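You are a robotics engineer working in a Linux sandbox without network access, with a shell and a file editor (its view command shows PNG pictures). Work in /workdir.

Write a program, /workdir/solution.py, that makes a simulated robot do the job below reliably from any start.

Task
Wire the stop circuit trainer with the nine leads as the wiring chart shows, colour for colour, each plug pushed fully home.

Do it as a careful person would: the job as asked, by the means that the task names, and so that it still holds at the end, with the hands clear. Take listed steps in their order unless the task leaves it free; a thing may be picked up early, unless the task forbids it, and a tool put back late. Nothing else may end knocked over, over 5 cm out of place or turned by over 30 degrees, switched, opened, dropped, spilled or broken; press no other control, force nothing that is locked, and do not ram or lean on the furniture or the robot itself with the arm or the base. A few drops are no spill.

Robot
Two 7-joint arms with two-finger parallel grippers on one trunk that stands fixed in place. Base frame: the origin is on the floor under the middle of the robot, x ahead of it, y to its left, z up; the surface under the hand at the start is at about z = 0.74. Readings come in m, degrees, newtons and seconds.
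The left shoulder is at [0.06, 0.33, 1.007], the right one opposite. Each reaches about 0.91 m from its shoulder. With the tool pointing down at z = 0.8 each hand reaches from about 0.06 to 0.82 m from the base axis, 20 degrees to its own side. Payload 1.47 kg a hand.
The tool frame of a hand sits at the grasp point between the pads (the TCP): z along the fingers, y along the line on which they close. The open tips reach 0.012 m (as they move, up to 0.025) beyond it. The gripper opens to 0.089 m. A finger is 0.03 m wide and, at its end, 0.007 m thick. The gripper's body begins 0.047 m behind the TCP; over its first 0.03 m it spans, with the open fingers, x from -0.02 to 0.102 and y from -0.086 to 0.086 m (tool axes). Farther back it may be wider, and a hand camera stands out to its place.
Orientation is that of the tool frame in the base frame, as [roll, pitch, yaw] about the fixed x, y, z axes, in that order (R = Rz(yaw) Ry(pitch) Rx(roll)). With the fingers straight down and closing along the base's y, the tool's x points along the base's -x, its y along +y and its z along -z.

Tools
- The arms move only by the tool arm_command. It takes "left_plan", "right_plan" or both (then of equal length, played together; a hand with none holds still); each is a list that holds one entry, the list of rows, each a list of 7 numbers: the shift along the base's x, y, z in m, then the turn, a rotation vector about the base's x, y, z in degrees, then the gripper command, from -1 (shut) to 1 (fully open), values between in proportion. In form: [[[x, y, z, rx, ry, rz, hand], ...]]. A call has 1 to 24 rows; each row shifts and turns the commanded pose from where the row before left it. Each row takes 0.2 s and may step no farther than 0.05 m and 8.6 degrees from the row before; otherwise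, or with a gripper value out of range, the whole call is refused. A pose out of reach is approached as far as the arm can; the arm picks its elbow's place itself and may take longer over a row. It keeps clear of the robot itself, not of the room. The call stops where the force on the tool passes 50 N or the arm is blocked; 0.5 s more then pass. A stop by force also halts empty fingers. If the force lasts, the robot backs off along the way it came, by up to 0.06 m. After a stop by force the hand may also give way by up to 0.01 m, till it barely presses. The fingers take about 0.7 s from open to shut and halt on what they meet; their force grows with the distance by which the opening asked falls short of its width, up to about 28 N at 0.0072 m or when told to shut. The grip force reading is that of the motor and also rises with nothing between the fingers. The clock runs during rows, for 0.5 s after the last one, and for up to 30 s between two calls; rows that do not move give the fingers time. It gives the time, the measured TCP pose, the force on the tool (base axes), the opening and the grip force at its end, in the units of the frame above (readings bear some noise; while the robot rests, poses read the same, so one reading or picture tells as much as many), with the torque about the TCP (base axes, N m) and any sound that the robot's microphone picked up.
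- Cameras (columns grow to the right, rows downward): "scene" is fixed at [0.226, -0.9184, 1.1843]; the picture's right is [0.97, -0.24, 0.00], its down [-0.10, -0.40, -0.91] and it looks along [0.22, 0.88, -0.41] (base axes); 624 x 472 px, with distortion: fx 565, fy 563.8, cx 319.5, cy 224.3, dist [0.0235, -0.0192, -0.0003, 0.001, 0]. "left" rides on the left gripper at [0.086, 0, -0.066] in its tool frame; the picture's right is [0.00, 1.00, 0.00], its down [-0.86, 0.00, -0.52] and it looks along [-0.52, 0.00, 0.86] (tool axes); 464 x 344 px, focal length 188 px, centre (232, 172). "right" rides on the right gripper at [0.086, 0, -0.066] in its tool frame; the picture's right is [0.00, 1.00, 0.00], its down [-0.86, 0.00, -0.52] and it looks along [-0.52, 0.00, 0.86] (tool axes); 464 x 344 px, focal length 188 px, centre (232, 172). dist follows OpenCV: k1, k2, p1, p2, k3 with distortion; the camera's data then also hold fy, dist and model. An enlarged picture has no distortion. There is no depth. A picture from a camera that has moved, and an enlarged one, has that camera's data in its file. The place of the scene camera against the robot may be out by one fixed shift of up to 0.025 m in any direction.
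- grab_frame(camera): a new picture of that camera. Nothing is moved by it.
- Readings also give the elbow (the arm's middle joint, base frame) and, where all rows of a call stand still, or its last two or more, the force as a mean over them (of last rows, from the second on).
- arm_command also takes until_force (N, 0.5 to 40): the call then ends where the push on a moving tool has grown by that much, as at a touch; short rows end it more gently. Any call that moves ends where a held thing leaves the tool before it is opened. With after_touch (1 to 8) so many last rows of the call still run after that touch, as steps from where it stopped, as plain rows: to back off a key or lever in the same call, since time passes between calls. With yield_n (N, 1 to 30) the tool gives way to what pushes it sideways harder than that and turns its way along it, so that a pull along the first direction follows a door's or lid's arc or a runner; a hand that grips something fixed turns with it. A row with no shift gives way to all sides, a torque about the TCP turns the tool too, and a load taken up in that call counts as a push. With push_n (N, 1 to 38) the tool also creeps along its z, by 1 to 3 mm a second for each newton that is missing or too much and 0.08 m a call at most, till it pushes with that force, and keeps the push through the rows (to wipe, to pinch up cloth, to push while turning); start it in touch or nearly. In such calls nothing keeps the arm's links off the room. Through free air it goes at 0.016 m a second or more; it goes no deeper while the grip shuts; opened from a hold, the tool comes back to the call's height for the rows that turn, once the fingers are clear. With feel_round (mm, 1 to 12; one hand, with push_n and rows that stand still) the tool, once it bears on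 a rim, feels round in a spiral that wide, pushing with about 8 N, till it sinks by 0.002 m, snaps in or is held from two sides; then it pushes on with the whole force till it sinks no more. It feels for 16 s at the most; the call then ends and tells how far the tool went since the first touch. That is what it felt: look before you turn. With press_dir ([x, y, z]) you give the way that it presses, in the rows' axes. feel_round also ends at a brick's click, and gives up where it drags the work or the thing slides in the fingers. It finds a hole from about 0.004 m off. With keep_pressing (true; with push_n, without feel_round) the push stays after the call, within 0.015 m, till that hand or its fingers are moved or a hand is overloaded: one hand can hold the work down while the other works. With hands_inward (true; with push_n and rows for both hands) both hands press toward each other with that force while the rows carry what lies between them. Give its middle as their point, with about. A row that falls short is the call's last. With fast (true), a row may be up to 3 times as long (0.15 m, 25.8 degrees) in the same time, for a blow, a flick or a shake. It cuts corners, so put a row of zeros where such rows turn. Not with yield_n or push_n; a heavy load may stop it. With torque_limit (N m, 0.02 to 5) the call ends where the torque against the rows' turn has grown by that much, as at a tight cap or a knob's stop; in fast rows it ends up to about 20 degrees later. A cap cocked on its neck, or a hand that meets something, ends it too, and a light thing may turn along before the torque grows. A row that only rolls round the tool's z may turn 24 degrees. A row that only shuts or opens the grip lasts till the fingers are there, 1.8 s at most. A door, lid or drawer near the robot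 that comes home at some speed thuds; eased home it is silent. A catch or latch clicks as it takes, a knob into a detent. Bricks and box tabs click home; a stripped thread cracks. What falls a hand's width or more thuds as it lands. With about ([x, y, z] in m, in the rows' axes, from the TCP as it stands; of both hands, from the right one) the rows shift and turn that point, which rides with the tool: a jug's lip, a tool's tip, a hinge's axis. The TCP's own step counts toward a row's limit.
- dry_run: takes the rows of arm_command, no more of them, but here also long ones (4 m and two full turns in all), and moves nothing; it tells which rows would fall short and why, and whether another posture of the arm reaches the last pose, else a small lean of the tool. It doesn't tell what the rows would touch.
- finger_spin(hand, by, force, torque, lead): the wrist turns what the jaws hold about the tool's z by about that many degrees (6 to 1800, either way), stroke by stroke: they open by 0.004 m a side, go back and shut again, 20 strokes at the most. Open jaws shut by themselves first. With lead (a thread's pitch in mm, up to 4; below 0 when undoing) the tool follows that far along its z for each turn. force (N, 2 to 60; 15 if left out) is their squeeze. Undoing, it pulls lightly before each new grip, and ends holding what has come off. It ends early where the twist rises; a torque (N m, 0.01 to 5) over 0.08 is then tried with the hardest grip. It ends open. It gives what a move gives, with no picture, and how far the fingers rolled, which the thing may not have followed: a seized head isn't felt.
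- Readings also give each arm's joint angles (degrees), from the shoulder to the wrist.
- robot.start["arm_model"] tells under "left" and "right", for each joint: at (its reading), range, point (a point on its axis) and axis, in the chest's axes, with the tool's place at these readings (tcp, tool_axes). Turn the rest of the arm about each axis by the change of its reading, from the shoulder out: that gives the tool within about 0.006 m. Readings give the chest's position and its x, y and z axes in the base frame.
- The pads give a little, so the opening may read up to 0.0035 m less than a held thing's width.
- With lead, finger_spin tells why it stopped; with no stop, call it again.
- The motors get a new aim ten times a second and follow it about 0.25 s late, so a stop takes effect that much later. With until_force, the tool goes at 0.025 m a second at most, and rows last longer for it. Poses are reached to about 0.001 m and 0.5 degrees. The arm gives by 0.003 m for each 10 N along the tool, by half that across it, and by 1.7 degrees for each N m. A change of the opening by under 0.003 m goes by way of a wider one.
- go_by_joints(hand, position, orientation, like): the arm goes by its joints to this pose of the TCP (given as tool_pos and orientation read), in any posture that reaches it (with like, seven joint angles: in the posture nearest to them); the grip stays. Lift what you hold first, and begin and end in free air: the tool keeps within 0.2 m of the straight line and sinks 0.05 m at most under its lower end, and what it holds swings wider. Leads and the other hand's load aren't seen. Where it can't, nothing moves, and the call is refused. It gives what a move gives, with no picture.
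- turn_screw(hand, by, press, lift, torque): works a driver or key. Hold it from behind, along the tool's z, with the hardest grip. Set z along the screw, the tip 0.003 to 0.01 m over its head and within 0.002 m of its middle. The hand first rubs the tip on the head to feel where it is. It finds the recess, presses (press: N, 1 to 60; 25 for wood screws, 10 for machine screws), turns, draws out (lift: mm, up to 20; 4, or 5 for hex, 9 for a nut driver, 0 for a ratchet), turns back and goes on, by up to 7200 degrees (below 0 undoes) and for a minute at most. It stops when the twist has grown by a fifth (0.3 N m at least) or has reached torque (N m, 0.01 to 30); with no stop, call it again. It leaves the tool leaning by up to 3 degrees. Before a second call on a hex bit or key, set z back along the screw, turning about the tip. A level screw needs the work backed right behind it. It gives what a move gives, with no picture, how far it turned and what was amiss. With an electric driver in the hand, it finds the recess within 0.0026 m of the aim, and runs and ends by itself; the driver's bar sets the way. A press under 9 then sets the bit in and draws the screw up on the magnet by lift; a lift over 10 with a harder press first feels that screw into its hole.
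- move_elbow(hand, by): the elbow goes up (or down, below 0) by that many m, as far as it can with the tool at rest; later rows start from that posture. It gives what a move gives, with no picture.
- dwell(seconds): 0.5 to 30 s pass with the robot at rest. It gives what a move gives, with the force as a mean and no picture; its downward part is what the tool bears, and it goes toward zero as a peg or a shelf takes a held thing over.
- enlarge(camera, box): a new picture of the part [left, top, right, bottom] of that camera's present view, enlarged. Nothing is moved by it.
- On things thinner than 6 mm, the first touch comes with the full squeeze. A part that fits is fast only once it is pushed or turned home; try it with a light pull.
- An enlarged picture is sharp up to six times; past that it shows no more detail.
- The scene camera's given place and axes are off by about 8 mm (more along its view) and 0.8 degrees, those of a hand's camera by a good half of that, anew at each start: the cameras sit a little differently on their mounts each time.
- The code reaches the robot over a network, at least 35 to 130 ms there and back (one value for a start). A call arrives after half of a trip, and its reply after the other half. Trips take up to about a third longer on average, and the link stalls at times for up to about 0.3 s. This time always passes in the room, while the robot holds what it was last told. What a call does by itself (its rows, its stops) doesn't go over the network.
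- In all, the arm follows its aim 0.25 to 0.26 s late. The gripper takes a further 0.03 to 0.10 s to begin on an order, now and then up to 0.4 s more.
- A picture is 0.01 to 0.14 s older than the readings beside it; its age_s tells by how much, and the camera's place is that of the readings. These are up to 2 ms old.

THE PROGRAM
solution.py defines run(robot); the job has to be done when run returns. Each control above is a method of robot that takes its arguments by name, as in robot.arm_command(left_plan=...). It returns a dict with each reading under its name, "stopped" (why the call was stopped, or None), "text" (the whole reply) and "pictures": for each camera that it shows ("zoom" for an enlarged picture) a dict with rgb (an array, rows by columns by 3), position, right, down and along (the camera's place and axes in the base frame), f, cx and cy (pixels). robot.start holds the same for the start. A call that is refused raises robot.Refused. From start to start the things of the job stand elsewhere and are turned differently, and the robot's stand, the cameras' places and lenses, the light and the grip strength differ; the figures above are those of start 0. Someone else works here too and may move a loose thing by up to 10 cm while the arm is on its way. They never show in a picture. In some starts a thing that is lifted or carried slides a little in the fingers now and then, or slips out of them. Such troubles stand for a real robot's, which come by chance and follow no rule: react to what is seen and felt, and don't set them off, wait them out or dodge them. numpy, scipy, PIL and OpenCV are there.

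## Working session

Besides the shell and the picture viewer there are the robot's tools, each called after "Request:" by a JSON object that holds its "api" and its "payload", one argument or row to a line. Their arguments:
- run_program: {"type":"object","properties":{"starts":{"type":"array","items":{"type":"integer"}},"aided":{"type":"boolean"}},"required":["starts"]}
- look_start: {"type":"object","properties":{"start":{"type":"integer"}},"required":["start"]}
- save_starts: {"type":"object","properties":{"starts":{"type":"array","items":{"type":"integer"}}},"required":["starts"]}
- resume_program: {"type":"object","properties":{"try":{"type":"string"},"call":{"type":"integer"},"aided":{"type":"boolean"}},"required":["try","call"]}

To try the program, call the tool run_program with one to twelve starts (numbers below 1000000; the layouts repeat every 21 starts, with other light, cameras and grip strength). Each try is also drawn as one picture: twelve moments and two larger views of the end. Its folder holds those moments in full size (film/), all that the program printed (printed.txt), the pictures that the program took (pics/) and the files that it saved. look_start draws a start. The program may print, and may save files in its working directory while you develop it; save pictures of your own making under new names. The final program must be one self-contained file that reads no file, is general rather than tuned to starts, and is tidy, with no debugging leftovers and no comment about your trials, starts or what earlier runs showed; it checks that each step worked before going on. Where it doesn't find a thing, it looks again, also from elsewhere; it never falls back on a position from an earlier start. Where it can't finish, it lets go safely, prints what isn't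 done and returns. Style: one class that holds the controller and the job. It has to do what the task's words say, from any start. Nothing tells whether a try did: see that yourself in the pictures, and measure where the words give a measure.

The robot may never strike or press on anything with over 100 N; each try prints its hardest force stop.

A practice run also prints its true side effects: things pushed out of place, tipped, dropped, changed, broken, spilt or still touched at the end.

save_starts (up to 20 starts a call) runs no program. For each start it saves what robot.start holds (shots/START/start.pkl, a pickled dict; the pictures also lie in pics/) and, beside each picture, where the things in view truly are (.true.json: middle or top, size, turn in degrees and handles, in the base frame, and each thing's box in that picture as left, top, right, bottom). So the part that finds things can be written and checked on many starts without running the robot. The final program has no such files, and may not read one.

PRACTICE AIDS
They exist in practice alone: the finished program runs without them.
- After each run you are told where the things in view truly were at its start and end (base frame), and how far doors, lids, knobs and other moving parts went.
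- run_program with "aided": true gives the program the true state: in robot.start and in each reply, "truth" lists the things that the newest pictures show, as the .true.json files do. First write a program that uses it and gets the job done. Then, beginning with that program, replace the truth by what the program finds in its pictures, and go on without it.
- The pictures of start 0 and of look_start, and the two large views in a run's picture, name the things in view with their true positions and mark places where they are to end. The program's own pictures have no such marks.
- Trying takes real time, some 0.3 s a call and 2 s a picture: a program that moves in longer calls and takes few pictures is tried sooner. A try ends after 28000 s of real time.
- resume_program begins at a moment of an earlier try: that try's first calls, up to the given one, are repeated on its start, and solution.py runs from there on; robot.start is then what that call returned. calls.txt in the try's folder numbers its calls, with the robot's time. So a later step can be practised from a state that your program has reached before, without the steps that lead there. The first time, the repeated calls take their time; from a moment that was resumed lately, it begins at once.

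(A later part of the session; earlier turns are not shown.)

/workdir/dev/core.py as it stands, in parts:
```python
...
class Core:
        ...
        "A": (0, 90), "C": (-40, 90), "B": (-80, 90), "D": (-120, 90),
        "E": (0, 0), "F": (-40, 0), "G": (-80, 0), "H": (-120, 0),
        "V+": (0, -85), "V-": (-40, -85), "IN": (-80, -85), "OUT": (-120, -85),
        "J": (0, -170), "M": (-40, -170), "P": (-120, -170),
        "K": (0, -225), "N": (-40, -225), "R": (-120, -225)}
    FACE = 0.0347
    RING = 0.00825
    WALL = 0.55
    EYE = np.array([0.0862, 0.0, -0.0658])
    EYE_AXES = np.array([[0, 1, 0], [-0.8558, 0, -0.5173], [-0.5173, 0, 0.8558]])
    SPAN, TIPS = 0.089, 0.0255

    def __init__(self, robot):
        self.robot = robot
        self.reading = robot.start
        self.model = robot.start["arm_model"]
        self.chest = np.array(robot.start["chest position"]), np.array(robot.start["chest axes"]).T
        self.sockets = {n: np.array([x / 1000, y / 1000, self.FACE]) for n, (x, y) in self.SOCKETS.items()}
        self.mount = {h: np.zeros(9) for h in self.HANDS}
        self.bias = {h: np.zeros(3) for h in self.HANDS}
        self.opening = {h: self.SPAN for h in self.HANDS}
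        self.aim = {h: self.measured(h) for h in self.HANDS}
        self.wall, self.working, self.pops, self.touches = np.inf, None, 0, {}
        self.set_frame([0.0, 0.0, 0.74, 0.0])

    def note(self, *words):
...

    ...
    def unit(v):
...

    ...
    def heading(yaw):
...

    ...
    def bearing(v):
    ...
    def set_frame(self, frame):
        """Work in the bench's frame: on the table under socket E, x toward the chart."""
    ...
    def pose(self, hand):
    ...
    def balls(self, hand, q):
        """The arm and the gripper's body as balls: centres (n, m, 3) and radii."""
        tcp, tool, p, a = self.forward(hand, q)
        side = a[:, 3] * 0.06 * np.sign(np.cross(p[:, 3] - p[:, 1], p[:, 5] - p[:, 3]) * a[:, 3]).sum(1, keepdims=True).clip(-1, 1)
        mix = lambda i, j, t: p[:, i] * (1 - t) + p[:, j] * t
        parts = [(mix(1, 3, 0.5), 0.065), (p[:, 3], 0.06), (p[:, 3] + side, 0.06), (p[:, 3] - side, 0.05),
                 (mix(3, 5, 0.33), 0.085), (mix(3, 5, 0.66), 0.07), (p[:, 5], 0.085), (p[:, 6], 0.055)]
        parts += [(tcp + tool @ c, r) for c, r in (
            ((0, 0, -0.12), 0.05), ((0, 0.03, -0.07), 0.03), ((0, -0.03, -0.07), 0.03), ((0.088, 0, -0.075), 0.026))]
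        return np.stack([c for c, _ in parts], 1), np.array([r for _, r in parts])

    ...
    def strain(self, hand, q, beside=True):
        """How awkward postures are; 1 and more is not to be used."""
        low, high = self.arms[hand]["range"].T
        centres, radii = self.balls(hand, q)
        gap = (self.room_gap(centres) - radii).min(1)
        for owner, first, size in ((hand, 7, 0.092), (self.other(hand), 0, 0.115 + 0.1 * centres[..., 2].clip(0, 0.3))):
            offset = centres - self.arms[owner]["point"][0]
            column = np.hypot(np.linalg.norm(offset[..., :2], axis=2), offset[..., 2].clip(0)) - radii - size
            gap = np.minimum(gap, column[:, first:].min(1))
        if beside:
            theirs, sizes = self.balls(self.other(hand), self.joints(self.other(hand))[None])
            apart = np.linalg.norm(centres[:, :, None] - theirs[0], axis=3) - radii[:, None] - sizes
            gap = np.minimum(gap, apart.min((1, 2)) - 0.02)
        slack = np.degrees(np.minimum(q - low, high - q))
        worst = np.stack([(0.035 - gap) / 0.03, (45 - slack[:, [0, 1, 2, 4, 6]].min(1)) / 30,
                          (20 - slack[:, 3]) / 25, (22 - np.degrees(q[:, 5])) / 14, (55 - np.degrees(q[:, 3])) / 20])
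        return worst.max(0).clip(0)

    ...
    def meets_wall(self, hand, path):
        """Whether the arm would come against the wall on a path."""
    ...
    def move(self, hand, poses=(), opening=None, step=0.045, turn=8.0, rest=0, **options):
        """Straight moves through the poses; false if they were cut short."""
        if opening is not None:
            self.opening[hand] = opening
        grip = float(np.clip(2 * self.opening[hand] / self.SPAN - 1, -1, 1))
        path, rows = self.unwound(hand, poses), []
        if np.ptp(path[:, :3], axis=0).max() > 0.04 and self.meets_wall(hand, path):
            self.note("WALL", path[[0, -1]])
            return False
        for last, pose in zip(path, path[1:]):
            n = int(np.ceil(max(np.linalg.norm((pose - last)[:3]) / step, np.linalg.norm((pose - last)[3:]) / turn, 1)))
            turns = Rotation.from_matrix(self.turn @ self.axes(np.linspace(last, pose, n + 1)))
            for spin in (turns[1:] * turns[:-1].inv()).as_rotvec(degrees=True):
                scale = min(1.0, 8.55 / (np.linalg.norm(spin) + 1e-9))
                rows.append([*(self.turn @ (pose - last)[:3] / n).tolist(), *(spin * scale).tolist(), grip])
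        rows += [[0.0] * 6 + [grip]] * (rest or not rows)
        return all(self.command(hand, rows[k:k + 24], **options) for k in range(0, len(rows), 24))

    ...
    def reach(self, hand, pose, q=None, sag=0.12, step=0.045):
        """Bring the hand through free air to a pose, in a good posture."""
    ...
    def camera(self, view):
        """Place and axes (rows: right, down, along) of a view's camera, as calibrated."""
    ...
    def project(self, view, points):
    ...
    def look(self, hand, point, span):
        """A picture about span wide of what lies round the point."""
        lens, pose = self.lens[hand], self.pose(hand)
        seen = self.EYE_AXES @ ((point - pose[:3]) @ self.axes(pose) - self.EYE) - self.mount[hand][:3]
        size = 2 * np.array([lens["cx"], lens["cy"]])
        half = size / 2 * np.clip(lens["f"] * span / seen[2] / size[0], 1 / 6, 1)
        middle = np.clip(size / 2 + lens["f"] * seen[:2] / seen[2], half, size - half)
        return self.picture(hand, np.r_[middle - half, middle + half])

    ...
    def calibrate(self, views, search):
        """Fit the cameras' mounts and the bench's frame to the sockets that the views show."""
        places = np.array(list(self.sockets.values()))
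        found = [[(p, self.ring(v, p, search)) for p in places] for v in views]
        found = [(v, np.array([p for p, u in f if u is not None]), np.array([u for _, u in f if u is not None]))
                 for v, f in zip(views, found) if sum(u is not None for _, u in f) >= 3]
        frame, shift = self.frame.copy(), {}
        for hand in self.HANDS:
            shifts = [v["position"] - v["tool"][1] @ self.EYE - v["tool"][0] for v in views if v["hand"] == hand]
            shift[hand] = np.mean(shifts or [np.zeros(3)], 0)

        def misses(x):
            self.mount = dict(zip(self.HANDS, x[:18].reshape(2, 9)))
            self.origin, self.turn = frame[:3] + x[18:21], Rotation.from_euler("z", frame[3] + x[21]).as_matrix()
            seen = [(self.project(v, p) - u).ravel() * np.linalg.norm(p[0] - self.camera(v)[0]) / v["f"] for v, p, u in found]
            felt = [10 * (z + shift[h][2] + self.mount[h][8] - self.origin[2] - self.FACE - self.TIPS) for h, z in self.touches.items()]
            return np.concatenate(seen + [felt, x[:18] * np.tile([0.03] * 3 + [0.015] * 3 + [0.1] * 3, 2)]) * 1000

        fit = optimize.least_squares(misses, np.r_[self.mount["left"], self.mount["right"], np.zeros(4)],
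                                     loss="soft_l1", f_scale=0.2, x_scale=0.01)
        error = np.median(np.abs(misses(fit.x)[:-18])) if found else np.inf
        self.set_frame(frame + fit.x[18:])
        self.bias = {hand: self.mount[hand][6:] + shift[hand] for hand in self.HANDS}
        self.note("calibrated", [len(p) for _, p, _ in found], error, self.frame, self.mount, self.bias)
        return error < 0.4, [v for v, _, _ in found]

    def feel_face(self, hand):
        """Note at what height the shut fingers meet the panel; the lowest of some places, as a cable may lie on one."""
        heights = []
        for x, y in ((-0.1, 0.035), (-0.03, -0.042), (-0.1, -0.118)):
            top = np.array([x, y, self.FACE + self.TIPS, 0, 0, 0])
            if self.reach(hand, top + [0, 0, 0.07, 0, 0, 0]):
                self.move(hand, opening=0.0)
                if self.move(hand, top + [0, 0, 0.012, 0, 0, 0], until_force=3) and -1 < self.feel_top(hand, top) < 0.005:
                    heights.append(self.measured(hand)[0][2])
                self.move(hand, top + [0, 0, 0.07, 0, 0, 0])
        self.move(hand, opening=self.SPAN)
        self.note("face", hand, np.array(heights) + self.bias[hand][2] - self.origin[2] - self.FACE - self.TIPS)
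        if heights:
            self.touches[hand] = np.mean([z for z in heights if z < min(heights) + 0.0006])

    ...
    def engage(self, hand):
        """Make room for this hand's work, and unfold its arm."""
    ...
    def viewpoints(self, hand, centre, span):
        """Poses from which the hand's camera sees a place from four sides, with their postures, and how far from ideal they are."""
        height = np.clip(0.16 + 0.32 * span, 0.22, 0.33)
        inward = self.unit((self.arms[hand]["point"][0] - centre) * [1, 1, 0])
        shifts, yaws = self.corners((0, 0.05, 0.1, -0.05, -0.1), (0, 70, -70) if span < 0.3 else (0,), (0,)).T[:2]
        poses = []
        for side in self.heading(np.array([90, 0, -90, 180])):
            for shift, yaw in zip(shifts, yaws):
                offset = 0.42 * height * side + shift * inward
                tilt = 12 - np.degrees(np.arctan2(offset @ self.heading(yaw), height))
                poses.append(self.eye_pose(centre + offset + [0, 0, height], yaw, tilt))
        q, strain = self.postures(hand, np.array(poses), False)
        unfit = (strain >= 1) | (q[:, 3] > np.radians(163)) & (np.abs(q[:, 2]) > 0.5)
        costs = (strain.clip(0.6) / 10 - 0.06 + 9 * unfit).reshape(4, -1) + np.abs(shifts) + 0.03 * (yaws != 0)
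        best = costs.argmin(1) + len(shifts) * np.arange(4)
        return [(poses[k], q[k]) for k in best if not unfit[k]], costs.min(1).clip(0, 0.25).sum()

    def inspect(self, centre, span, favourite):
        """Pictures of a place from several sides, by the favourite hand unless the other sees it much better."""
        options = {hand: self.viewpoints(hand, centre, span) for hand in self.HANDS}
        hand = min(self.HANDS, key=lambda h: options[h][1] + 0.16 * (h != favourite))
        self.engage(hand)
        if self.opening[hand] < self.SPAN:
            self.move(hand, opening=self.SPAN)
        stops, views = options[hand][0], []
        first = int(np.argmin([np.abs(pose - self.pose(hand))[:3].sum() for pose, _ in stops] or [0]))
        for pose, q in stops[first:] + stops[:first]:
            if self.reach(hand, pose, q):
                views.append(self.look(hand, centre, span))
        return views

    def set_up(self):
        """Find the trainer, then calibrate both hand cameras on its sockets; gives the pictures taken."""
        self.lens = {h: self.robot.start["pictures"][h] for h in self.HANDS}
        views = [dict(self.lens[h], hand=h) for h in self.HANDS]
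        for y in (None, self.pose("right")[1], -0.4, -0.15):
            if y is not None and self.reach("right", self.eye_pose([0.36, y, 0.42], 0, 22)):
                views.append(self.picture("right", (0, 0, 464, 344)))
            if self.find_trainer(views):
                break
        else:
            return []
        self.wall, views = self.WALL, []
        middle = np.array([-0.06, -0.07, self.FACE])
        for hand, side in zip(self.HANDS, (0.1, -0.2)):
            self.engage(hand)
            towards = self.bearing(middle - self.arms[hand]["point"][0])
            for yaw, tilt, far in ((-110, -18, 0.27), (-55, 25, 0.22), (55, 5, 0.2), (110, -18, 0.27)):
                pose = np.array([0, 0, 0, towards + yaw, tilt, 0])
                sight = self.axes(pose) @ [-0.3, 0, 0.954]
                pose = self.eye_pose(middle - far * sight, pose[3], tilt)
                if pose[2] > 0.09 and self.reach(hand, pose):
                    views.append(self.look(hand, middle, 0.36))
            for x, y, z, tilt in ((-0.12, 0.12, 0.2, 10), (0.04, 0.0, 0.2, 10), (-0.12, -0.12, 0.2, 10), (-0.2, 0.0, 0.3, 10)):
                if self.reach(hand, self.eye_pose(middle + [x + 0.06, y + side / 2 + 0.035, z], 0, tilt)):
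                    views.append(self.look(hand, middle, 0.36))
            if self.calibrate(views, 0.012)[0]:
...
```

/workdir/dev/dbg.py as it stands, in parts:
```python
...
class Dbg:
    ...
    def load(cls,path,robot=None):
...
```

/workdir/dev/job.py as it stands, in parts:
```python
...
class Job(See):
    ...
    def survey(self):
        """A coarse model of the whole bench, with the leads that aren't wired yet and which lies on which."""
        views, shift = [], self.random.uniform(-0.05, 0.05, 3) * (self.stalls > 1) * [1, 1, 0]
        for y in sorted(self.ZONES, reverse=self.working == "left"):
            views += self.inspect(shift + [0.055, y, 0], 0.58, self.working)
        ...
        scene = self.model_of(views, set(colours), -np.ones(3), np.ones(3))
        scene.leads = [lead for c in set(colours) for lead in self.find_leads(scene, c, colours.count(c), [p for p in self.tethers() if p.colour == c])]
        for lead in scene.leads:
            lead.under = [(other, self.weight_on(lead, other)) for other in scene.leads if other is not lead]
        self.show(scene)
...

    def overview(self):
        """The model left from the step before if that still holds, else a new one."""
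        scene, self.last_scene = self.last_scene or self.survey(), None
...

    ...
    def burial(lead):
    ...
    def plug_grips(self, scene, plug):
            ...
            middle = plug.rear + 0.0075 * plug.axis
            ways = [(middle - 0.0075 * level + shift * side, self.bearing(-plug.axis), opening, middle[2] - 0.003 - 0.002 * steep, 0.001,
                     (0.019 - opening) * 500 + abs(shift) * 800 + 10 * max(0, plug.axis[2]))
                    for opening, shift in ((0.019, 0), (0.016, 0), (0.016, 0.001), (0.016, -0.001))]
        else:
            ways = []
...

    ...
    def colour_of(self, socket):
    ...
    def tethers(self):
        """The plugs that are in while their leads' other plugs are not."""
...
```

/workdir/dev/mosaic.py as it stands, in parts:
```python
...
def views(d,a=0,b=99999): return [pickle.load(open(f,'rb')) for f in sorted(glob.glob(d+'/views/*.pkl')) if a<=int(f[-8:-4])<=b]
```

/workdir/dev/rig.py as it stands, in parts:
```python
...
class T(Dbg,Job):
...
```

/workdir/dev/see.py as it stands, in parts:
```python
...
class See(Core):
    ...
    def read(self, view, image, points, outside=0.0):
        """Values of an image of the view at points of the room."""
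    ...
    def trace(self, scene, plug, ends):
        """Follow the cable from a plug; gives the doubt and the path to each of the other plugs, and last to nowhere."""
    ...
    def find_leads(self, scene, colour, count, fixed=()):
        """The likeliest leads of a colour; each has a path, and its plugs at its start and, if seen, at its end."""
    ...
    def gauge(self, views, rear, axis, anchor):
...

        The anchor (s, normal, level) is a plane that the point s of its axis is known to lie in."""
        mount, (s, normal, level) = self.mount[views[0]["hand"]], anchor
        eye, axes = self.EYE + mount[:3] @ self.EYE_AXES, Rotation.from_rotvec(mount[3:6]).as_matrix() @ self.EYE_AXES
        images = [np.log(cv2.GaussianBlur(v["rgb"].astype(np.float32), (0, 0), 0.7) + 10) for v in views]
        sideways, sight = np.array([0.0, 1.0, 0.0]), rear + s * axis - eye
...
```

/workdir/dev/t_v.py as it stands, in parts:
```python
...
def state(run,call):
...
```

```bash
cd /workdir; sed -n 262,305p dev/core.py; cat dev/rig.py; cat dev/dbg.py; cat dev/stub.sh dev/lg.sh dev/log.sh dev/t_v.py dev/t_w.py
```

```text
                rows.append([*(self.turn @ (pose - last)[:3] / n).tolist(), *(spin * scale).tolist(), grip])
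        rows += [[0.0] * 6 + [grip]] * (rest or not rows)
        return all(self.command(hand, rows[k:k + 24], **options) for k in range(0, len(rows), 24))

    def rise(self, hand, by, **options):
        return abs(by) < 1e-4 or self.move(hand, self.aimed(hand) + [0, 0, by, 0, 0, 0], **options)

    def feel_top(self, hand, top):
        """How far above the pose top the shut fingers meet something; -1 if they meet nothing."""
        free = self.move(hand, top - [0, 0, 0.005, 0, 0, 0], step=0.002, until_force=2)
        return -1 if free else self.pose(hand)[2] - top[2]

    def travel(self, hand, poses, **options):
        """A move that is checked against the arm's limits and the room first."""
        return self.foresee(hand, poses)[1] and self.move(hand, poses, **options)

    def jump(self, hand, q):
        """Go by the joints to a posture."""
        (place,), (turn,), _, _ = self.forward(hand, q[None])
        place, turn = self.turn @ place + self.origin - self.bias[hand], self.turn @ turn
        try:
            self.reading = self.robot.go_by_joints(
                hand=hand, position=place.tolist(), like=np.degrees(q).tolist(),
                orientation=Rotation.from_matrix(turn).as_euler("xyz", degrees=True).tolist())
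        except self.robot.Refused as refusal:
            self.note("jump refused", refusal, np.degrees([self.joints(hand), q]).round())
            return False
        self.pops += "pop" in self.reading["text"]
        stopped = self.reading["stopped"]
        self.aim[hand] = self.measured(hand) if stopped else (place, turn)
        return not stopped

    def glide(self, hand, q, sag):
        """Go by the joints to a posture in legs that keep the tool within sag of a straight line."""
        between = np.linspace(self.joints(hand), q, 13)
        places, turns, _, _ = self.forward(hand, between)
        line = np.linspace(places[0], places[-1], 13)
        between = self.inverse(hand, line, turns, between, 8)[0]
        for legs in (1, 2, 3, 4, 6):
            stops = between[::12 // legs]
            way = np.linspace(stops[:-1], stops[1:], 12 // legs, endpoint=False).swapaxes(0, 1).reshape(-1, 7)
            off, strain = self.forward(hand, way)[0] - line[:-1], self.strain(hand, way)
            if np.abs(off).max() < sag and off[:, 2].min() > -0.02 and strain.max() < max(1.2, strain[0] + 0.1):
                if all(self.jump(hand, stop) for stop in stops[1:]):
import sys; sys.path.insert(0,'/workdir/dev')
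from job import *; from dbg import *
import vis, traceback
class T(Dbg,Job):
    def show(s,scene):
        os.makedirs('scenes',exist_ok=True)
        hi=scene.low[:2]+np.array(scene.votes.shape[1:])*s.CELL
        px=0.001 if hi[1]-scene.low[1]>0.4 else 0.0005
        cv2.imwrite('scenes/%04d.png'%s.ncalls,vis.top(s,scene,[l.path for l in getattr(scene,'leads',[])],px=px,lo=scene.low[:2],hi=hi))
        if hasattr(scene,'leads'): s.note('leads',' '.join('%s%d/%.0f/%.0f/b%.1f'%('ygbrk'[l.colour],len(l.plugs),l.doubt,l.margin,s.burial(l)) for l in scene.leads))
        s.note('scene',[v['call'] for v in scene.views][::4],' '.join('(%.0f,%.0f,%.0f q%.0f m%.0f)'%(*p.centre*1000,p.quality*100,p.margin*100) for p in scene.plugs))
    def peek(s,hand,point,span): s.side(point,span)
def go(robot,minutes,state=None,steps=999):
    import importlib,time as tm
    t0=tm.time(); stamp=lambda:os.path.exists('/workdir/dev/RELOAD') and os.path.getmtime('/workdir/dev/RELOAD')
    last=stamp()
    if state: s=T.load(state,robot)
    else:
        s=T(robot); s.start(); s.learn_print(s.set_up()); s.rate_hands()
    errors=0
    for n in range(steps):
        if tm.time()-t0>60*minutes or os.path.exists('STOP') or os.path.exists('/workdir/dev/STOP') or errors>2: break
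        if stamp()!=last:
            last=stamp()
            for m in ('core','see','job','dbg','vis','rig'): importlib.reload(sys.modules[m])
            s.__class__=sys.modules['rig'].T; s.note('RELOADED')
        s.dump('step_%04d.pkl'%s.ncalls)
        try:
            if not s.next_step(): s.note('FINISHED'); break
        except Exception:
            s.note('ERROR',traceback.format_exc()); errors+=1
            for h in s.HANDS:
                if s.opening[h]<0.05: s.let_go(h)
    for h in s.HANDS: s.park(h)
    s.dump('end.pkl'); print(len(s.seated),'seated; wall min',round((tm.time()-t0)/60),'cpu',round(tm.process_time()))
import pickle, time, numpy as np, os
np.set_printoptions(precision=4,suppress=True,linewidth=220)
class Dbg:
    """mixin: log to log.txt, keep views"""
    def note(self,*w):
        with open('log.txt','a') as f: print('[%4d %6.1f %5.0f]'%(getattr(self,'ncalls',0),self.reading.get('time_s',0),time.process_time()),*w,file=f)
    def extra(self):
        return [l[:200] for l in self.reading['text'].split('\n') if not l.startswith(('left_','right_','chest','time','stops so','hardest press')) and 'allow a turn' not in l]
    def command(self,hand,rows,**o):
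        ok=super().command(hand,rows,**o); self.ncalls=getattr(self,'ncalls',0)+1
        e=self.extra()
        if e or getattr(self,'verbose',0): self.note('  cmd',hand,len(rows),o or '',self.pose(hand).round(4),'w',self.width(hand),'F',self.force(hand).round(1),np.degrees(self.joints(hand)).round(0) if getattr(self,'verbose',0)>1 else '',e or '')
        return ok
    def jump(self,hand,q):
        q0=self.joints(hand); ok=super().jump(hand,q); self.ncalls=getattr(self,'ncalls',0)+1
        e=self.extra()
        if ok and np.abs(self.joints(hand)-q).max()>0.2: self.note('  ODDJUMP',hand,np.degrees([q0,q,self.joints(hand)]).round().tolist())
        if e or getattr(self,'verbose',0): self.note('  jump',hand,ok,self.pose(hand).round(3),np.degrees(self.joints(hand)).round(0),e or '')
        return ok
    def picture(self,hand,box):
        v=super().picture(hand,box); self.ncalls=getattr(self,'ncalls',0)+1; v['call']=self.ncalls
        os.makedirs('views',exist_ok=True); pickle.dump({k:x for k,x in v.items() if k!='rgb'}|{'rgb':v['rgb']},open('views/%04d.pkl'%self.ncalls,'wb'))
        return v
    def dump(self,name=None):
        d={k:v for k,v in self.__dict__.items() if k not in('robot','last_scene')}|{'last_scene':None}
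        d['reading']={k:v for k,v in self.reading.items() if k!='pictures'}
        pickle.dump(d,open(name or 'state_%04d.pkl'%self.ncalls,'wb'))
    @classmethod
    def load(cls,path,robot=None):
        s=cls.__new__(cls); s.__dict__.update(pickle.load(open(path,'rb'))); s.robot=robot
        if robot is not None and 'left_tool_pos' in robot.start: s.reading=robot.start
        return s
    def side(self,p,span=0.12):
        c=self.scene_cam; w=self.turn@np.array(p[:3])+self.origin-np.array(c['position'])
        z=w@c['along']; u=c['cx']+c['f']*(w@c['right'])/z; v=c['cy']+c['f']*(w@c['down'])/z; h=np.clip(c["f"]*span/z/2,52,310)
        u=np.clip(u,h,624-h); v=np.clip(v,h*.756,472-h*.756)
        im=self.robot.enlarge(camera='scene',box=[int(u-h),int(v-h*.756),int(u+h),int(v+h*.756)])['pictures']['zoom']
        self.ncalls+=1; os.makedirs('views',exist_ok=True)
        import cv2
        pickle.dump(dict(rgb=cv2.resize(im['rgb'],(464,344)),call=self.ncalls,hand='scene'),open('views/%04d.pkl'%self.ncalls,'wb'))
    @property
    def scene_cam(self):
        k=int(os.getcwd().split('start')[-1])%21
        return pickle.load(open('/workdir/shots/%d/start.pkl'%k,'rb'))['pictures']['scene']
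#!/bin/bash
printf "import sys; sys.path.insert(0,'/workdir/dev')\nfrom rig import *\ndef run(robot): go(robot,$1)\n" > /workdir/solution.py
#!/bin/bash
# lg.sh RUN [from to width] : log without the routine lines
/workdir/dev/log.sh $1 ${2:-0} ${3:-99999} ${4:-150} | grep -vE "^[0-9]+ (hold .* \.[67][0-9]? \[|cover 0 |touch |entered \[[^ ]+ [^ ]+ -\.00[4-9]|descended|pivoted True|proud [^ ]+ -\.00[01]|roundabout|station [0-9])|^ *\[-?[0-9]"
#!/bin/bash
# log.sh RUN_DIR [from to width] : compact log
grep -vE "the force on the tool changed|^\[.*\] (lead|calibrated|trainer|scene|lift |pressed|closed 0.012|pushed)|heard: snap" /workdir/runs/$1/log.txt | awk -v a=${2:-0} -v b=${3:-99999} '{n=substr($0,2,4)+0} /^\[/{on=(n>=a&&n<=b)} on' | sed -E 's/^\[ *([0-9]+) +([0-9]+)\.[0-9] +[0-9]+\]/\1/; s/  +/ /g; s/\[ /[/g; s/namespace//; s/array//g; s/np.float64//g; s/([0-9]\.[0-9]{4})[0-9]+/\1/g; s/([1-9]\.[0-9])[0-9]+/\1/g; s/([ [-])0\./\1./g' | cut -c1-${4:-150}
# offline: refine on stored close-up views: t_v.py RUN call colour socket
from rig import *
from mosaic import views
import glob
def state(run,call):
    d='/workdir/runs/'+run; st=[f for f in sorted(glob.glob(d+'/step*.pkl')) if int(f[-8:-4])<call][-1]; s=T.load(st); s.note=lambda *a:None; s.show=lambda *a:None
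    return d,s
if __name__=='__main__':
  for run,call,pt in (('028_start110',309,[-.097,.255,.007]),('028_start110',472,[-.111,.321,.007])):
    d,s=state(run,call); V=[v for v in views(d,call-10,call) if v['hand']!='scene'][-4:]; pt=np.array(pt)
    print([(v['call'],v['hand']) for v in V], s.arms['left']['point'][0], {h:round(s.service[h,'H'],2) for h in s.HANDS})
    sc=s.model_of(V,[1],pt-0.084,pt+0.084)
    for p in sc.plugs:
        print(p.centre,p.axis,p.outlet,p.quality,p.margin)
        G=s.plug_grips(sc,p); print([round(g.cost,1) for g in G], G[0].pose)
        for h in s.HANDS: print(h,s.plan(h,np.array([[np.r_[g.pose[:2], s.HOVER, g.pose[3:]], g.pose] for g in G]),False)[1])
# offline: survey at a given call of a run -> leads; t_w.py RUN:call ...
from t_v import *
def survey_at(run,call,draw=False):
    d,s=state(run,call); V=[v for v in views(d,s.ncalls+1,call) if v['hand']!='scene'][:12]
    box=[V]
    def insp(c,sp,h):
        W=box[0]; box[0]=[]; return W
    s.inspect=insp; t=time.time(); sc=s.survey(); del s.inspect
    return s,sc,time.time()-t
if __name__=='__main__':
  for a in sys.argv[1:]:
    run,c=a.split(':'); s,sc,t=survey_at(run,int(c))
    print(a,list(s.seated),' '.join('%s%d/%.0f/%.0f'%('ygbrk'[l.colour],len(l.plugs),l.doubt,l.margin) for l in sc.leads),'t%.0f'%t,[len(p) for p in sc.points])
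```

```bash
cd /workdir/dev; cat t_z.py | head -50; python - <<'EOF'
import re
p='core.py'; s=open(p).read()
def rep(a,b,cnt=1):
    global s
    assert s.count(a)==cnt,(s.count(a),a)
    s=s.replace(a,b)
rep("EYE = np.array([0.0862, 0.0, -0.0658])","EYE = np.array([0.0864, 0.0, -0.0662])")
rep("""        self.bias = {h: np.zeros(3) for h in self.HANDS}
""","""        self.bias = {h: np.zeros(3) for h in self.HANDS}
        self.eye = {h: self.EYE for h in self.HANDS}
""")
rep("""        parts = [(mix(1, 3, 0.5), 0.065), (p[:, 3], 0.06), (p[:, 3] + side, 0.06), (p[:, 3] - side, 0.05),
                 (mix(3, 5, 0.33), 0.085), (mix(3, 5, 0.66), 0.07), (p[:, 5], 0.085), (p[:, 6], 0.055)]
""","""        housing = p[:, 5] + 0.11 * a[:, 5] + 0.04 * self.unit([0, 1, 0] - a[:, 5] * a[:, 5, 1:2])
        parts = [(mix(1, 3, 0.5), 0.065), (p[:, 3], 0.06), (p[:, 3] + side, 0.06), (p[:, 3] - side, 0.05),
                 (mix(3, 5, 0.33), 0.085), (mix(3, 5, 0.66), 0.07), (p[:, 5], 0.085), (housing, 0.025), (p[:, 6], 0.055)]
""")
rep("for owner, first, size in ((hand, 7, 0.092),","for owner, first, size in ((hand, 8, 0.092),")
rep("""        if np.ptp(path[:, :3], axis=0).max() > 0.04 and self.meets_wall(hand, path):
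            self.note("WALL", path[[0, -1]])
            return False
""","""        if np.ptp(path[:, :3], axis=0).max() > 0.04 and self.meets_wall(hand, path):
            self.note("WALL", path[[0, -1]])
            self.lift_elbow(hand)
            if self.meets_wall(hand, path):
                self.note("WALL still")
                return False
""")
rep("""    def rise(self, hand, by, **options):
""","""    def lift_elbow(self, hand):
        try:
            self.reading = self.robot.move_elbow(hand=hand, by=0.15)
        except self.robot.Refused as refusal:
            self.note("elbow refused", refusal)

    def rise(self, hand, by, **options):
""")
rep("""        seen = self.EYE_AXES @ ((point - pose[:3]) @ self.axes(pose) - self.EYE) - self.mount[hand][:3]
""","""        seen = self.EYE_AXES @ ((point - pose[:3]) @ self.axes(pose) - self.eye[hand])
""")
a=s.index("        frame, shift = self.frame.copy(), {}"); b=s.index("    def feel_face")
s=s[:a]+'''        frame, offsets = self.frame.copy(), {hand: self.offsets([v for v in views if v["hand"] == hand]) for hand in self.HANDS}
        unbiased = np.concatenate([np.r_[np.zeros(6), -offsets[hand][1]] for hand in self.HANDS])

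        def misses(x):
            self.mount = dict(zip(self.HANDS, (x[:18] + unbiased).reshape(2, 9)))
            self.origin, self.turn = frame[:3] + x[18:21], Rotation.from_euler("z", frame[3] + x[21]).as_matrix()
            seen = [(self.project(v, p) - u).ravel() * np.linalg.norm(p[0] - self.camera(v)[0]) / v["f"] for v, p, u in found]
            return np.concatenate(seen + [x[:18] * np.tile([0.03] * 3 + [0.015] * 3 + [0.1] * 3, 2)]) * 1000

        first = np.r_[np.r_[self.mount["left"], self.mount["right"]] - unbiased, np.zeros(4)]
        fit = optimize.least_squares(misses, first, loss="soft_l1", f_scale=0.2, x_scale=0.01)
        errors = np.abs(misses(fit.x)[:-18])
        self.set_frame(frame + fit.x[18:])
        for hand, (eye, shift) in offsets.items():
            self.eye[hand], self.bias[hand] = eye + self.mount[hand][:3] @ self.EYE_AXES, self.mount[hand][6:] + shift
            if hand in self.touches:
                self.note("felt bias", hand, self.bias[hand][2], self.origin[2] + self.FACE + self.TIPS - self.touches[hand])
                self.bias[hand][2] = self.origin[2] + self.FACE + self.TIPS - self.touches[hand]
        self.note("calibrated", [len(p) for _, p, _ in found], found and np.median(errors), self.frame, self.mount, self.bias, self.eye)
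        return bool(found) and np.median(errors) < 0.4, [v for v, _, _ in found]

    def offsets(self, views):
        """Split the places given for a hand's camera into its place on the tool and a shift that is fixed in the room."""
        rows = [np.c_[v["tool"][1] @ self.EYE_AXES[2], np.eye(3)] for v in views] + [0.01 * np.eye(4)]
        rest = [v["position"] - v["tool"][0] - v["tool"][1] @ self.EYE for v in views] + [np.zeros(4)]
        fit = np.linalg.lstsq(np.vstack(rows), np.concatenate(rest), rcond=None)[0]
        return self.EYE + fit[0] * self.EYE_AXES[2], fit[1:]

'''+s[b:]
rep("""        unfit = (strain >= 1) | (q[:, 3] > np.radians(163)) & (np.abs(q[:, 2]) > 0.5)
""","""        twisted = (np.abs(q[:, 2]) > 0.3) | (np.abs(q[:, 4]) > 0.5)
        unfit = (strain >= 1) | (q[:, 3] > np.radians(np.where(twisted, 163, 170)))
""")
a=s.index("        hand = min(self.HANDS, key=lambda h: options[h][1]"); b=s.index("    def set_up")
s=s[:a]+'''        views = []
        for hand in sorted(self.HANDS, key=lambda h: options[h][1] + 0.16 * (h != favourite)):
            stops = options[hand][0]
            if stops and len(views) < 3:
                self.engage(hand)
                if self.opening[hand] < self.SPAN:
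                    self.move(hand, opening=self.SPAN)
                first = np.argmin([np.abs(pose - self.pose(hand))[:3].sum() for pose, _ in stops])
                views += [self.look(hand, centre, span) for pose, q in stops[first:] + stops[:first] if self.reach(hand, pose, q)]
        return views

'''+s[b:]
open(p,'w').write(s)
p='see.py'; s=open(p).read()
rep("""        mount, (s, normal, level) = self.mount[views[0]["hand"]], anchor
        eye, axes = self.EYE + mount[:3] @ self.EYE_AXES, Rotation.from_rotvec(mount[3:6]).as_matrix() @ self.EYE_AXES
""","""        hand, (s, normal, level) = views[0]["hand"], anchor
        eye, axes = self.eye[hand], Rotation.from_rotvec(self.mount[hand][3:6]).as_matrix() @ self.EYE_AXES
""")
open(p,'w').write(s)
EOF
cat mosaic.py | head -20
```

```text
from t_v import *
import re
np.set_printoptions(precision=1)
for k in range(200,210):
    run='033_start%d'%k; L=open('/workdir/runs/%s/log.txt'%run).read().split('\n')
    for i,l in enumerate(L):
        if 'UNPINCH' in l:
            call=int(l[1:5]); sock=l.split('UNPINCH ')[1].split()[0]
            felt=[float(x.split()[-1]) for x in L[:i] if '] proud %s '%sock in x][-1]
            after=[float(x.split()[-1]) for x in L[i:] if '] proud %s '%sock in x][:1]
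            d,s=state(run,call)
            j=max(j for j in range(i) if '] scene' in L[j]); first=int(re.search(r'scene \[(\d*)',L[j]).group(1) or call)
            V=[s.study(v) for v in views(d,first,call) if v['hand']!='scene']; place=s.sockets[sock]; out=''
            for z0 in (0,0.003):
                rear,axis,q,n=s.fit_barrel(V,s.colour_of(sock),place+[0,0,0.03+z0],-s.UP,(0.004,0.003,0.002,0.002),np.diag([3,3,0.01,.3,.3,.3]))
                out+=' | z %.1f q %.2f n %d'%((rear[2]-place[2]-0.03)*1000,q,n)
            print(k,call,sock,len(V),'felt %.1f after %s'%(felt*1000,np.array(after)*1000),'None None None' in l,out)
import sys,glob; sys.path.insert(0,'/workdir/dev')
from core import *; from dbg import *
class T(Dbg,Core): pass
def mosaic(s,views,z=0.0,corner=(-0.25,-0.7),shape=(650,1300),pitch=0.001):
    best=np.full(shape,9.0); out=np.zeros(shape+(3,),np.uint8)
    X,Y=np.mgrid[:shape[0],:shape[1]]*pitch+np.array(corner)[:,None,None]
    for v in views:
        im=s.flatten(v,v['rgb'],z,corner,shape,pitch); c=s.camera(v)[0]; d=np.hypot(X-c[0],Y-c[1]); ok=(s.flatten(v,np.ones(v['rgb'].shape[:2],np.float32),z,corner,shape,pitch)>0.99)&(d<best)
        out[ok]=im[ok]; best[ok]=d[ok]
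    return out[::-1,::-1,::-1]
def views(d,a=0,b=99999): return [pickle.load(open(f,'rb')) for f in sorted(glob.glob(d+'/views/*.pkl')) if a<=int(f[-8:-4])<=b]
```

```bash
cd /workdir/dev; cat > t_z.py <<'EOF'
from t_v import *
np.set_printoptions(precision=1)
for k in range(200,210):
    run='033_start%d'%k; d='/workdir/runs/'+run
    s=T.load(sorted(glob.glob(d+'/step*.pkl'))[0]); s.eye={}
    old={h:s.bias[h]*1000 for h in s.HANDS}; of=s.frame.copy()
    out=[]
    s.note=lambda *a: out.append(a)
    V=[v for v in views(d,0,s.ncalls) if v['hand']!='scene' and v['f']>200]
    ok,W=s.calibrate(V,0.003)
    print(k,ok,len(V),'err %.2f'%out[-1][2],'dframe',(s.frame-of)*1000,[ '%.1f->%.1f'%(a[2]*1000,a[3]*1000) for a in out[:-1]])
    for h in s.HANDS: print('    ',h,'old',old[h],'new',s.bias[h]*1000,'eye',(s.eye[h]-s.EYE)*1000,'t',(s.offsets([v for v in V if v['hand']==h])[0]-s.EYE)@s.EYE_AXES[2]*1000)
EOF
python t_z.py
```

```text
200 True 16 err 0.07 dframe [0.3 0.  0.8 0.1] ['0.2->1.1', '-0.2->1.2']
     left old [-0.2  0.   0.3] new [0.  0.  1.1] eye [-5.  -1.4  4.9] t -0.11174625332188155
     right old [-0.4 -0.   0.1] new [-0.  -0.   1.2] eye [-2.6 -3.4  3. ] t -0.036443875791192244
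201 True 16 err 0.12 dframe [-0.3 -0.4  0.7  0.1] ['0.2->1.2', '-0.2->1.1']
     left old [0.3 0.5 0.4] new [-0.   0.1  1.2] eye [-2.6 -4.5  1.1] t -0.21944571613720362
     right old [ 0.2  0.4 -0.1] new [ 0.  -0.1  1.1] eye [ 0.1  4.  -4.3] t 0.2762021920733842
202 True 14 err 0.07 dframe [-0.2  0.4  1.   0.2] ['0.0->1.6', '-0.0->1.4']
     left old [ 0.2 -0.3  0.3] new [0.  0.  1.6] eye [-5.7 -1.1  4.5] t -0.14565103867628015
     right old [ 0.1 -0.4  0.1] new [-0.  -0.   1.4] eye [ 6.   4.  -1.4] t -0.04773778490020252
203 True 16 err 0.08 dframe [-0.6 -0.1  0.7  0.2] ['0.1->1.1', '-0.1->1.1']
     left old [0.6 0.2 0.4] new [0.  0.  1.1] eye [ 4.  -3.5 -6. ] t 0.0643520278225708
     right old [0.5 0.1 0.1] new [-0.  -0.   1.1] eye [ 1.2 -1.1 -9.9] t -0.014915524251949508
204 True 16 err 0.09 dframe [ 0.2 -0.1  0.5  0.1] ['-0.2->0.8', '0.2->0.7']
     left old [-0.2  0.1  0.3] new [ 0.  -0.   0.8] eye [-2.  -3.  -1.4] t -0.012185807628733272
     right old [-0.2  0.1  0.2] new [-0.   0.   0.7] eye [ 3.7  2.1 -8.3] t -0.08929551875943402
205 True 16 err 0.11 dframe [-0.3  0.2  0.6  0.2] ['0.0->1.0', '-0.0->0.9']
     left old [ 0.3 -0.2  0.4] new [-0.  -0.1  1. ] eye [-4.5 -3.1 10.8] t -0.04241286893574671
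     right old [ 0.2 -0.2  0.3] new [0.  0.1 0.9] eye [-0.1 -2.5  2.2] t -0.10527817851859038
206 True 16 err 0.11 dframe [-0.4 -0.1  1.   0.1] ['0.1->1.4', '-0.1->1.3']
     left old [0.2 0.1 0.4] new [-0.1 -0.   1.4] eye [-0.6 -0.3  0.3] t 0.10123108553684661
     right old [0.4 0.2 0.1] new [0.1 0.  1.3] eye [-3.2 -1.  -2.4] t -0.12504535177518278
207 True 16 err 0.08 dframe [ 0.1 -0.1  0.6  0.1] ['-0.1->0.7', '0.1->0.9']
     left old [-0.1  0.2  0.1] new [0.  0.  0.7] eye [ 0.9  3.3 -1. ] t -0.003191599781336865
     right old [-0.2  0.1  0.3] new [-0.  -0.   0.9] eye [-5.6 -1.6  0.4] t 0.12612458690385814
208 True 16 err 0.07 dframe [-0.1  0.4  0.7  0.1] ['-0.1->0.9', '0.1->0.9']
     left old [ 0.1 -0.3  0.2] new [0.1 0.  0.9] eye [ 0.7 -0.1 -6.9] t 0.001425601633069823
     right old [ 0.1 -0.4  0.2] new [-0.1 -0.   0.9] eye [-7.7  0.7  4.8] t -0.18828191472359523
209 True 16 err 0.09 dframe [-0.5 -0.1  0.8  0.2] ['0.2->0.9', '-0.2->1.0']
     left old [-0.1  0.1 -1.9] new [-0.   0.1  0.9] eye [ 5.9 -2.1 -9.1] t 2.4721672491201194
     right old [0.4 0.1 0.1] new [ 0.  -0.1  1. ] eye [-2.7  0.1  3. ] t 0.14321548843893786
```

```bash
cd /workdir/dev; cat > t_z.py <<'EOF'
from t_v import *
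import re
np.set_printoptions(precision=1)
for k in range(200,210):
    run='033_start%d'%k; d='/workdir/runs/'+run
    s=T.load(sorted(glob.glob(d+'/step*.pkl'))[0]); s.eye={}
    old={h:np.array([0.0862, 0.0, -0.0658])+s.mount[h][:3]@s.EYE_AXES for h in s.HANDS}
    s.note=lambda *a: None
    V=[v for v in views(d,0,s.ncalls) if v['hand']!='scene' and v['f']>200]
    ok,W=s.calibrate(V,0.003)
    L=open(d+'/log.txt').read()
    E=np.array([[float(x) for x in m.split()] for m in re.findall(r'entered \[([^\]]*)\]',L)])
    print(k,[(s.eye[h]-old[h])*1000 for h in s.HANDS], len(E), (E[:,2]<-0.0035).sum())
EOF
python t_z.py
```

```text
200 [array([ 0.3, -0. , -0.9]), array([ 0.4, -0.1, -1. ])] 28 20
201 [array([ 0.4,  0. , -1. ]), array([ 0.1, -0. , -0.8])] 29 24
202 [array([ 0.4, -0. , -1.2]), array([ 0.5, -0.1, -1.1])] 30 19
203 [array([ 0.2, -0. , -0.9]), array([ 0.4, -0.1, -0.9])] 32 22
204 [array([ 0.2, -0. , -0.9]), array([ 0.3, -0. , -0.5])] 33 21
205 [array([ 0.3, -0. , -0.9]), array([ 0.4, -0.1, -0.9])] 28 23
206 [array([ 0.2,  0. , -1.3]), array([ 0.3, -0.1, -1.2])] 22 21
207 [array([ 0.3, -0. , -0.8]), array([ 0.3, -0.1, -0.8])] 31 22
208 [array([ 0.3, -0. , -1. ]), array([ 0.4, -0. , -0.7])] 22 22
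209 [array([-1. , -0. ,  1.2]), array([ 0.3, -0.2, -1.1])] 22 15
```

```bash
cd /workdir/dev; cat > t_z.py <<'EOF'
import re, numpy as np, collections
C=collections.Counter()
for k in range(200,210):
    L=open('/workdir/runs/033_start%d/log.txt'%k).read().split('\n')
    n=0; out=[]
    for l in L:
        if '] cover' in l:
            if n: out.append('x%d'%n)
            n=0; cov=int(l.split('cover ')[1].split()[0])
        m=re.search(r'entered \[([^\]]*)\]',l)
        if m:
            z=float(m.group(1).split()[2]); n+=1
            if z<-0.0035: out.append(str(n)+'c'*(cov>=5)); C[n]+=1; n=0
    print(k,' '.join(out))
print(C)
EOF
python t_z.py
```

```text
200 1 1 1 4 1 1 1 1 3 1 1 1 1 1 1 1 4 1 1 1
201 2 1 1 1 1 1 1 1 1 1c 1 1 1 1 1 1 1 1 1 3 3 1 1 1
202 1 1 1 1 1 1 1 1 1 1 x7 1 5c 1 1 1 1 1 1 1
203 1 1 3 1 1 1 1 1 3 5 1 3 1 1 1 1 1 1 1 1 1 1c
204 1 1 1 1 1 1 1 1 1 1 5c 1 7 1 1 3 1 1 1 1 1
205 1 3 1 2 1 1 1 1 1 1 3 1 1 1 1 1c 1 1 1 1 1 1 1
206 1 1 1 1 1 1 1 2 1 1 1 1 1 1 1 1 1 1 1 1 1
207 1 1 1 1 1 2 1 3 1 1 1 1 1 1 1 1 1 4 4 1 1 1
208 1 1 1 1 1 1 1 1 1 1 1 1 1 1 1 1 1 1 1 1 1 1
209 1 2c 1 1 1 1 1 1 1 2 5c 2 1c 1c 1
Counter({1: 183, 3: 10, 2: 7, 4: 4, 5: 4, 7: 1})
```

```bash
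cd /workdir/dev; python - <<'EOF'
p='core.py'; s=open(p).read()
def rep(a,b,cnt=1):
    global s
    assert s.count(a)==cnt,(s.count(a),a)
    s=s.replace(a,b)
rep("""            self.eye[hand], self.bias[hand] = eye + self.mount[hand][:3] @ self.EYE_AXES, self.mount[hand][6:] + shift
            if hand in self.touches:
                self.note("felt bias", hand, self.bias[hand][2], self.origin[2] + self.FACE + self.TIPS - self.touches[hand])
                self.bias[hand][2] = self.origin[2] + self.FACE + self.TIPS - self.touches[hand]
""","""            bias, felt = self.mount[hand][6:] + shift, np.zeros(3)
            if hand in self.touches:
                felt[2] = self.origin[2] + self.FACE + self.TIPS - self.touches[hand] - bias[2]
            self.eye[hand], self.bias[hand] = eye + self.mount[hand][:3] @ self.EYE_AXES + felt, bias + felt
""")
open(p,'w').write(s)

p='job.py'; s=open(p).read()
# ---- survey with wired cables
rep("""        views, shift = [], self.random.uniform(-0.05, 0.05, 3) * (self.stalls > 1) * [1, 1, 0]
""","""        views, shift = [], self.random.uniform((-0.05, -0.05, 0), (0.11, 0.05, 0)) * (self.stalls > 1)
""")
rep("""        scene.leads = [lead for c in set(colours) for lead in self.find_leads(scene, c, colours.count(c), [p for p in self.tethers() if p.colour == c])]
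""","""        scene.wired = [self.disown(scene, self.seated[a], self.seated[b]) for _, a, b in self.WIRING
                       if a in self.seated and b in self.seated and self.colour_of(a) in colours]
        scene.leads = [lead for c in set(colours) for lead in self.find_leads(scene, c, colours.count(c), [p for p in self.tethers() if p.colour == c])]
""")
rep("""    def overview(self):
""","""    def disown(self, scene, plug, mate):
        \"\"\"Mark a wired lead's cable in a model, so that it isn't taken for a loose one; gives its path.\"\"\"
        (doubt, _), (path, _) = self.trace(scene, plug, [mate])
        self.note("wired", plug.socket, round(doubt))
        path = path if doubt < 60 else np.array([plug.rear, mate.rear])
        points = scene.points[plug.colour]
        scene.points[plug.colour] = points[cKDTree(path).query(points)[0] > 0.005]
        scene.colours[(scene.colours == plug.colour) & (cKDTree(path).query(scene.all)[0] < 0.005)] = -1
        return path

    def overview(self):
""")
# ---- skewed grips
rep("""            ways = [(middle - 0.0075 * level + shift * side, self.bearing(-plug.axis), opening, middle[2] - 0.003 - 0.002 * steep, 0.001,
                     (0.019 - opening) * 500 + abs(shift) * 800 + 10 * max(0, plug.axis[2]))
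                    for opening, shift in ((0.019, 0), (0.016, 0), (0.016, 0.001), (0.016, -0.001))]
""","""            ways = [(middle - 0.0075 * self.heading(self.bearing(level) + skew) + shift * side, self.bearing(-level) + skew, opening,
                     middle[2] - 0.003 - 0.002 * steep, 0.001, cost + 10 * max(0, plug.axis[2]))
                    for opening, shift, skew, cost in ((0.019, 0, 0, 0), (0.016, 0, 0, 1.5), (0.016, 0.001, 0, 2.3), (0.016, -0.001, 0, 2.3),
                                                       (0.021, 0, 13, 4), (0.021, 0, -13, 4))]
""")
open(p,'w').write(s)
EOF
cat > t_z.py <<'EOF'
from t_w import *
import re
for k in (200,202,203,205,207):
    run='033_start%d'%k; L=open('/workdir/runs/%s/log.txt'%run).read().split('\n')
    calls=[int(l[1:5]) for l in L if '] leads' in l]
    for c in calls[2::5]:
        d,s=state(run,c); V=[v for v in views(d,s.ncalls+1,c) if v['hand']!='scene'][:12]
        box=[V]; out=[]
        def insp(c,sp,h):
            W=box[0]; box[0]=[]; return W
        s.inspect=insp; s.note=lambda *a: out.append('%s:%s'%a[1:]) if a[0]=='wired' else 0
        sc=s.survey()
        old=[l for l in L if '] leads' in l and int(l[1:5])==c][0].split('leads')[1]
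        print(k,c,out,'\n    old',old,'\n    new ',' '.join('%s%d/%.0f/%.0f/b%.1f'%('ygbrk'[l.colour],len(l.plugs),l.doubt,l.margin,s.burial(l)) for l in sc.leads),flush=True)
EOF
time python t_z.py
```

```text
200 351 ['R:12'] 
    old  y2/10/30/b2.4 y2/9/29/b1.2 g2/9/29/b1.0 g2/7/8/b0.0 b2/13/28/b3.1 r2/15/2/b1.3 r1/42/2/b1.5 k1/58/17/b2.8 
    new  y2/10/30/b2.4 y2/9/29/b1.2 g2/9/29/b1.0 g2/7/8/b0.0 b2/13/28/b3.1 r2/15/2/b1.3 r1/42/2/b1.5 k1/58/17/b2.8
200 1019 ['B:493', 'R:13'] 
    old  y2/-7/30/b0.0 b2/13/26/b3.4 r2/27/15/b3.2 r2/18/3/b1.3 k1/53/22/b2.2 
    new  y2/-7/30/b0.0 b2/13/26/b3.4 r2/27/15/b3.2 r2/18/3/b1.3 k1/53/22/b2.2
200 1435 ['R:14'] 
    old  b2/8/28/b1.0 r2/12/18/b0.0 k2/0/30/b1.0 
    new  b2/8/28/b1.0 r2/12/18/b0.0 k2/0/30/b1.0
200 2038 [] 
    old  r2/3/23/b0.0 r1/44/31/b0.0 
    new  r2/3/23/b0.0 r1/44/31/b0.0
202 330 ['B:230'] 
    old  g2/10/16/b1.3 g2/26/10/b1.3 b2/6/18/b0.6 b1/71/3/b0.0 r2/7/18/b2.2 r2/10/14/b3.5 k1/58/17/b0.4 
    new  g2/10/16/b1.3 g2/26/10/b1.3 b2/6/18/b0.6 b1/71/3/b0.0 r2/7/18/b2.2 r2/10/14/b3.5 k1/58/17/b0.4
202 717 ['D:28', 'B:14'] 
    old  g1/28/18/b0.0 b2/7/20/b0.5 b1/70/5/b1.0 r2/6/6/b1.9 r1/42/10/b3.6 k2/38/17/b1.1 
    new  g2/42/6/b0.0 b2/7/20/b0.5 b1/70/5/b1.0 r2/6/6/b1.9 r1/42/10/b3.6 k2/38/17/b1.1
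202 1201 ['B:16', 'R:13'] 
    old  b2/-1/26/b0.0 r2/8/16/b2.3 r2/10/16/b1.9 k2/34/18/b1.4 
    new  b2/-0/27/b0.0 r2/8/16/b2.3 r2/10/16/b1.9 k2/34/18/b1.4
202 1844 ['B:14'] 
    old  r2/6/31/b1.3 r2/16/24/b1.0 
    new  r2/6/31/b1.3 r2/16/24/b1.0
202 2265 ['B:15'] 
    old   
    new  
202 2510 ['B:48'] 
    old  y1/54/21/b0.0 
    new  y1/60/15/b0.0
203 274 [] 
    old  y2/7/29/b1.0 y2/10/27/b0.0 g2/3/28/b0.0 g2/8/29/b3.4 b1/49/4/b1.0 b2/16/26/b1.4 r2/5/30/b0.0 r1/69/6/b1.3 k2/14/26/b0.0 
    new  y2/7/29/b1.0 y2/10/27/b0.0 g2/3/28/b0.0 g2/8/29/b3.4 b1/49/4/b1.0 b2/16/26/b1.4 r2/5/30/b0.0 r1/69/6/b1.3 k2/14/26/b0.0
203 868 ['D:704', 'J:1241'] 
    old  y2/10/28/b0.0 y2/12/29/b1.0 g2/7/29/b2.1 b2/41/6/b1.0 b2/25/0/b1.6 r1/47/28/b1.0 k2/13/27/b0.0 
    new  y2/10/28/b0.0 y2/12/29/b1.0 g2/7/29/b2.1 b2/41/6/b1.0 b2/25/0/b1.6 r1/46/29/b1.0 k2/13/27/b0.0
203 1401 ['D:396', 'J:6'] 
    old  y2/-9/3/b0.0 y2/7/3/b1.2 g2/8/29/b2.2 b2/27/28/b1.0 b2/16/23/b1.0 r1/49/26/b1.0 
    new  y2/-9/3/b0.0 y2/7/3/b1.2 g2/8/29/b2.2 b2/27/28/b1.0 b2/16/23/b1.0 r1/59/16/b1.0
203 1851 ['D:1637', 'J:7'] 
    old  g2/7/30/b1.2 b2/12/27/b1.0 b2/9/29/b0.0 r2/15/29/b1.0 
    new  g2/7/30/b1.2 b2/12/27/b1.0 b2/9/29/b0.0 r2/15/29/b1.0
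203 2393 ['D:674', 'R:19', 'J:9'] 
    old  g2/7/29/b0.0 r2/7/29/b0.0 
    new  g2/7/29/b0.0 r2/7/29/b0.0
205 380 ['D:2776'] 
    old  y2/0/16/b0.5 y2/7/20/b1.1 g2/28/0/b3.3 b2/14/23/b0.0 b2/14/23/b2.4 r2/7/29/b2.2 r2/10/28/b1.3 k1/75/0/b1.3 
    new  y2/0/16/b0.5 y2/7/20/b1.1 g2/28/0/b3.3 b2/14/23/b0.0 b2/14/23/b2.4 r2/7/29/b2.2 r2/10/28/b1.3 k1/75/0/b1.3
205 939 ['D:46', 'R:14'] 
    old  g2/14/7/b3.2 b2/9/27/b1.2 r2/11/27/b0.0 r2/6/29/b2.2 k2/59/0/b1.3 
    new  g2/14/7/b3.2 b2/9/27/b1.2 r2/11/27/b0.0 r2/6/29/b2.2 k2/59/0/b1.3
205 1394 ['D:41', 'R:2309', 'J:10'] 
    old  g2/23/2/b3.3 b2/9/27/b2.6 r2/5/27/b3.0 k2/60/6/b2.3 
    new  g2/23/2/b3.3 b2/9/27/b2.6 r2/6/26/b3.0 k2/60/6/b2.3
205 1984 ['D:871', 'R:2082'] 
    old  g2/7/28/b0.0 b2/7/28/b0.0 k2/11/28/b0.0 
    new  g2/7/28/b0.0 b2/7/28/b0.0 k2/11/28/b0.0
205 2572 [] 
    old  k2/49/5/b0.0 
    new  k2/49/5/b0.0
207 291 [] 
    old  y2/23/2/b3.0 y1/40/2/b1.7 g2/8/25/b2.8 g2/18/25/b4.4 b2/1/24/b0.0 b2/8/29/b1.0 r2/9/29/b0.7 r2/9/30/b1.3 k2/29/25/b3.2 
    new  y2/23/2/b3.0 y1/40/2/b1.7 g2/8/25/b2.8 g2/18/25/b4.4 b2/1/24/b0.0 b2/8/29/b1.0 r2/9/29/b0.7 r2/9/30/b1.3 k2/29/25/b3.2
207 814 ['R:13', 'J:2113'] 
    old  y1/39/1/b2.4 y2/24/1/b3.3 g2/7/29/b2.4 g2/17/30/b4.5 b2/7/29/b0.0 r2/-5/29/b0.0 k2/29/26/b3.4 
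    new  y1/39/1/b2.4 y2/24/1/b3.3 g2/7/29/b2.4 g2/17/30/b4.5 b2/7/29/b0.0 r2/-5/29/b0.0 k2/29/26/b3.4
207 1485 [] 
    old  g2/8/29/b0.0 g2/10/28/b0.0 k2/34/19/b0.0 
    new  g2/8/29/b0.0 g2/10/28/b0.0 k2/34/19/b0.0
207 2084 [] 
    old  k1/68/3/b0.0 
    new  k1/68/3/b0.0
real	3m23.813s
user	3m24.780s
sys	0m8.821s
```

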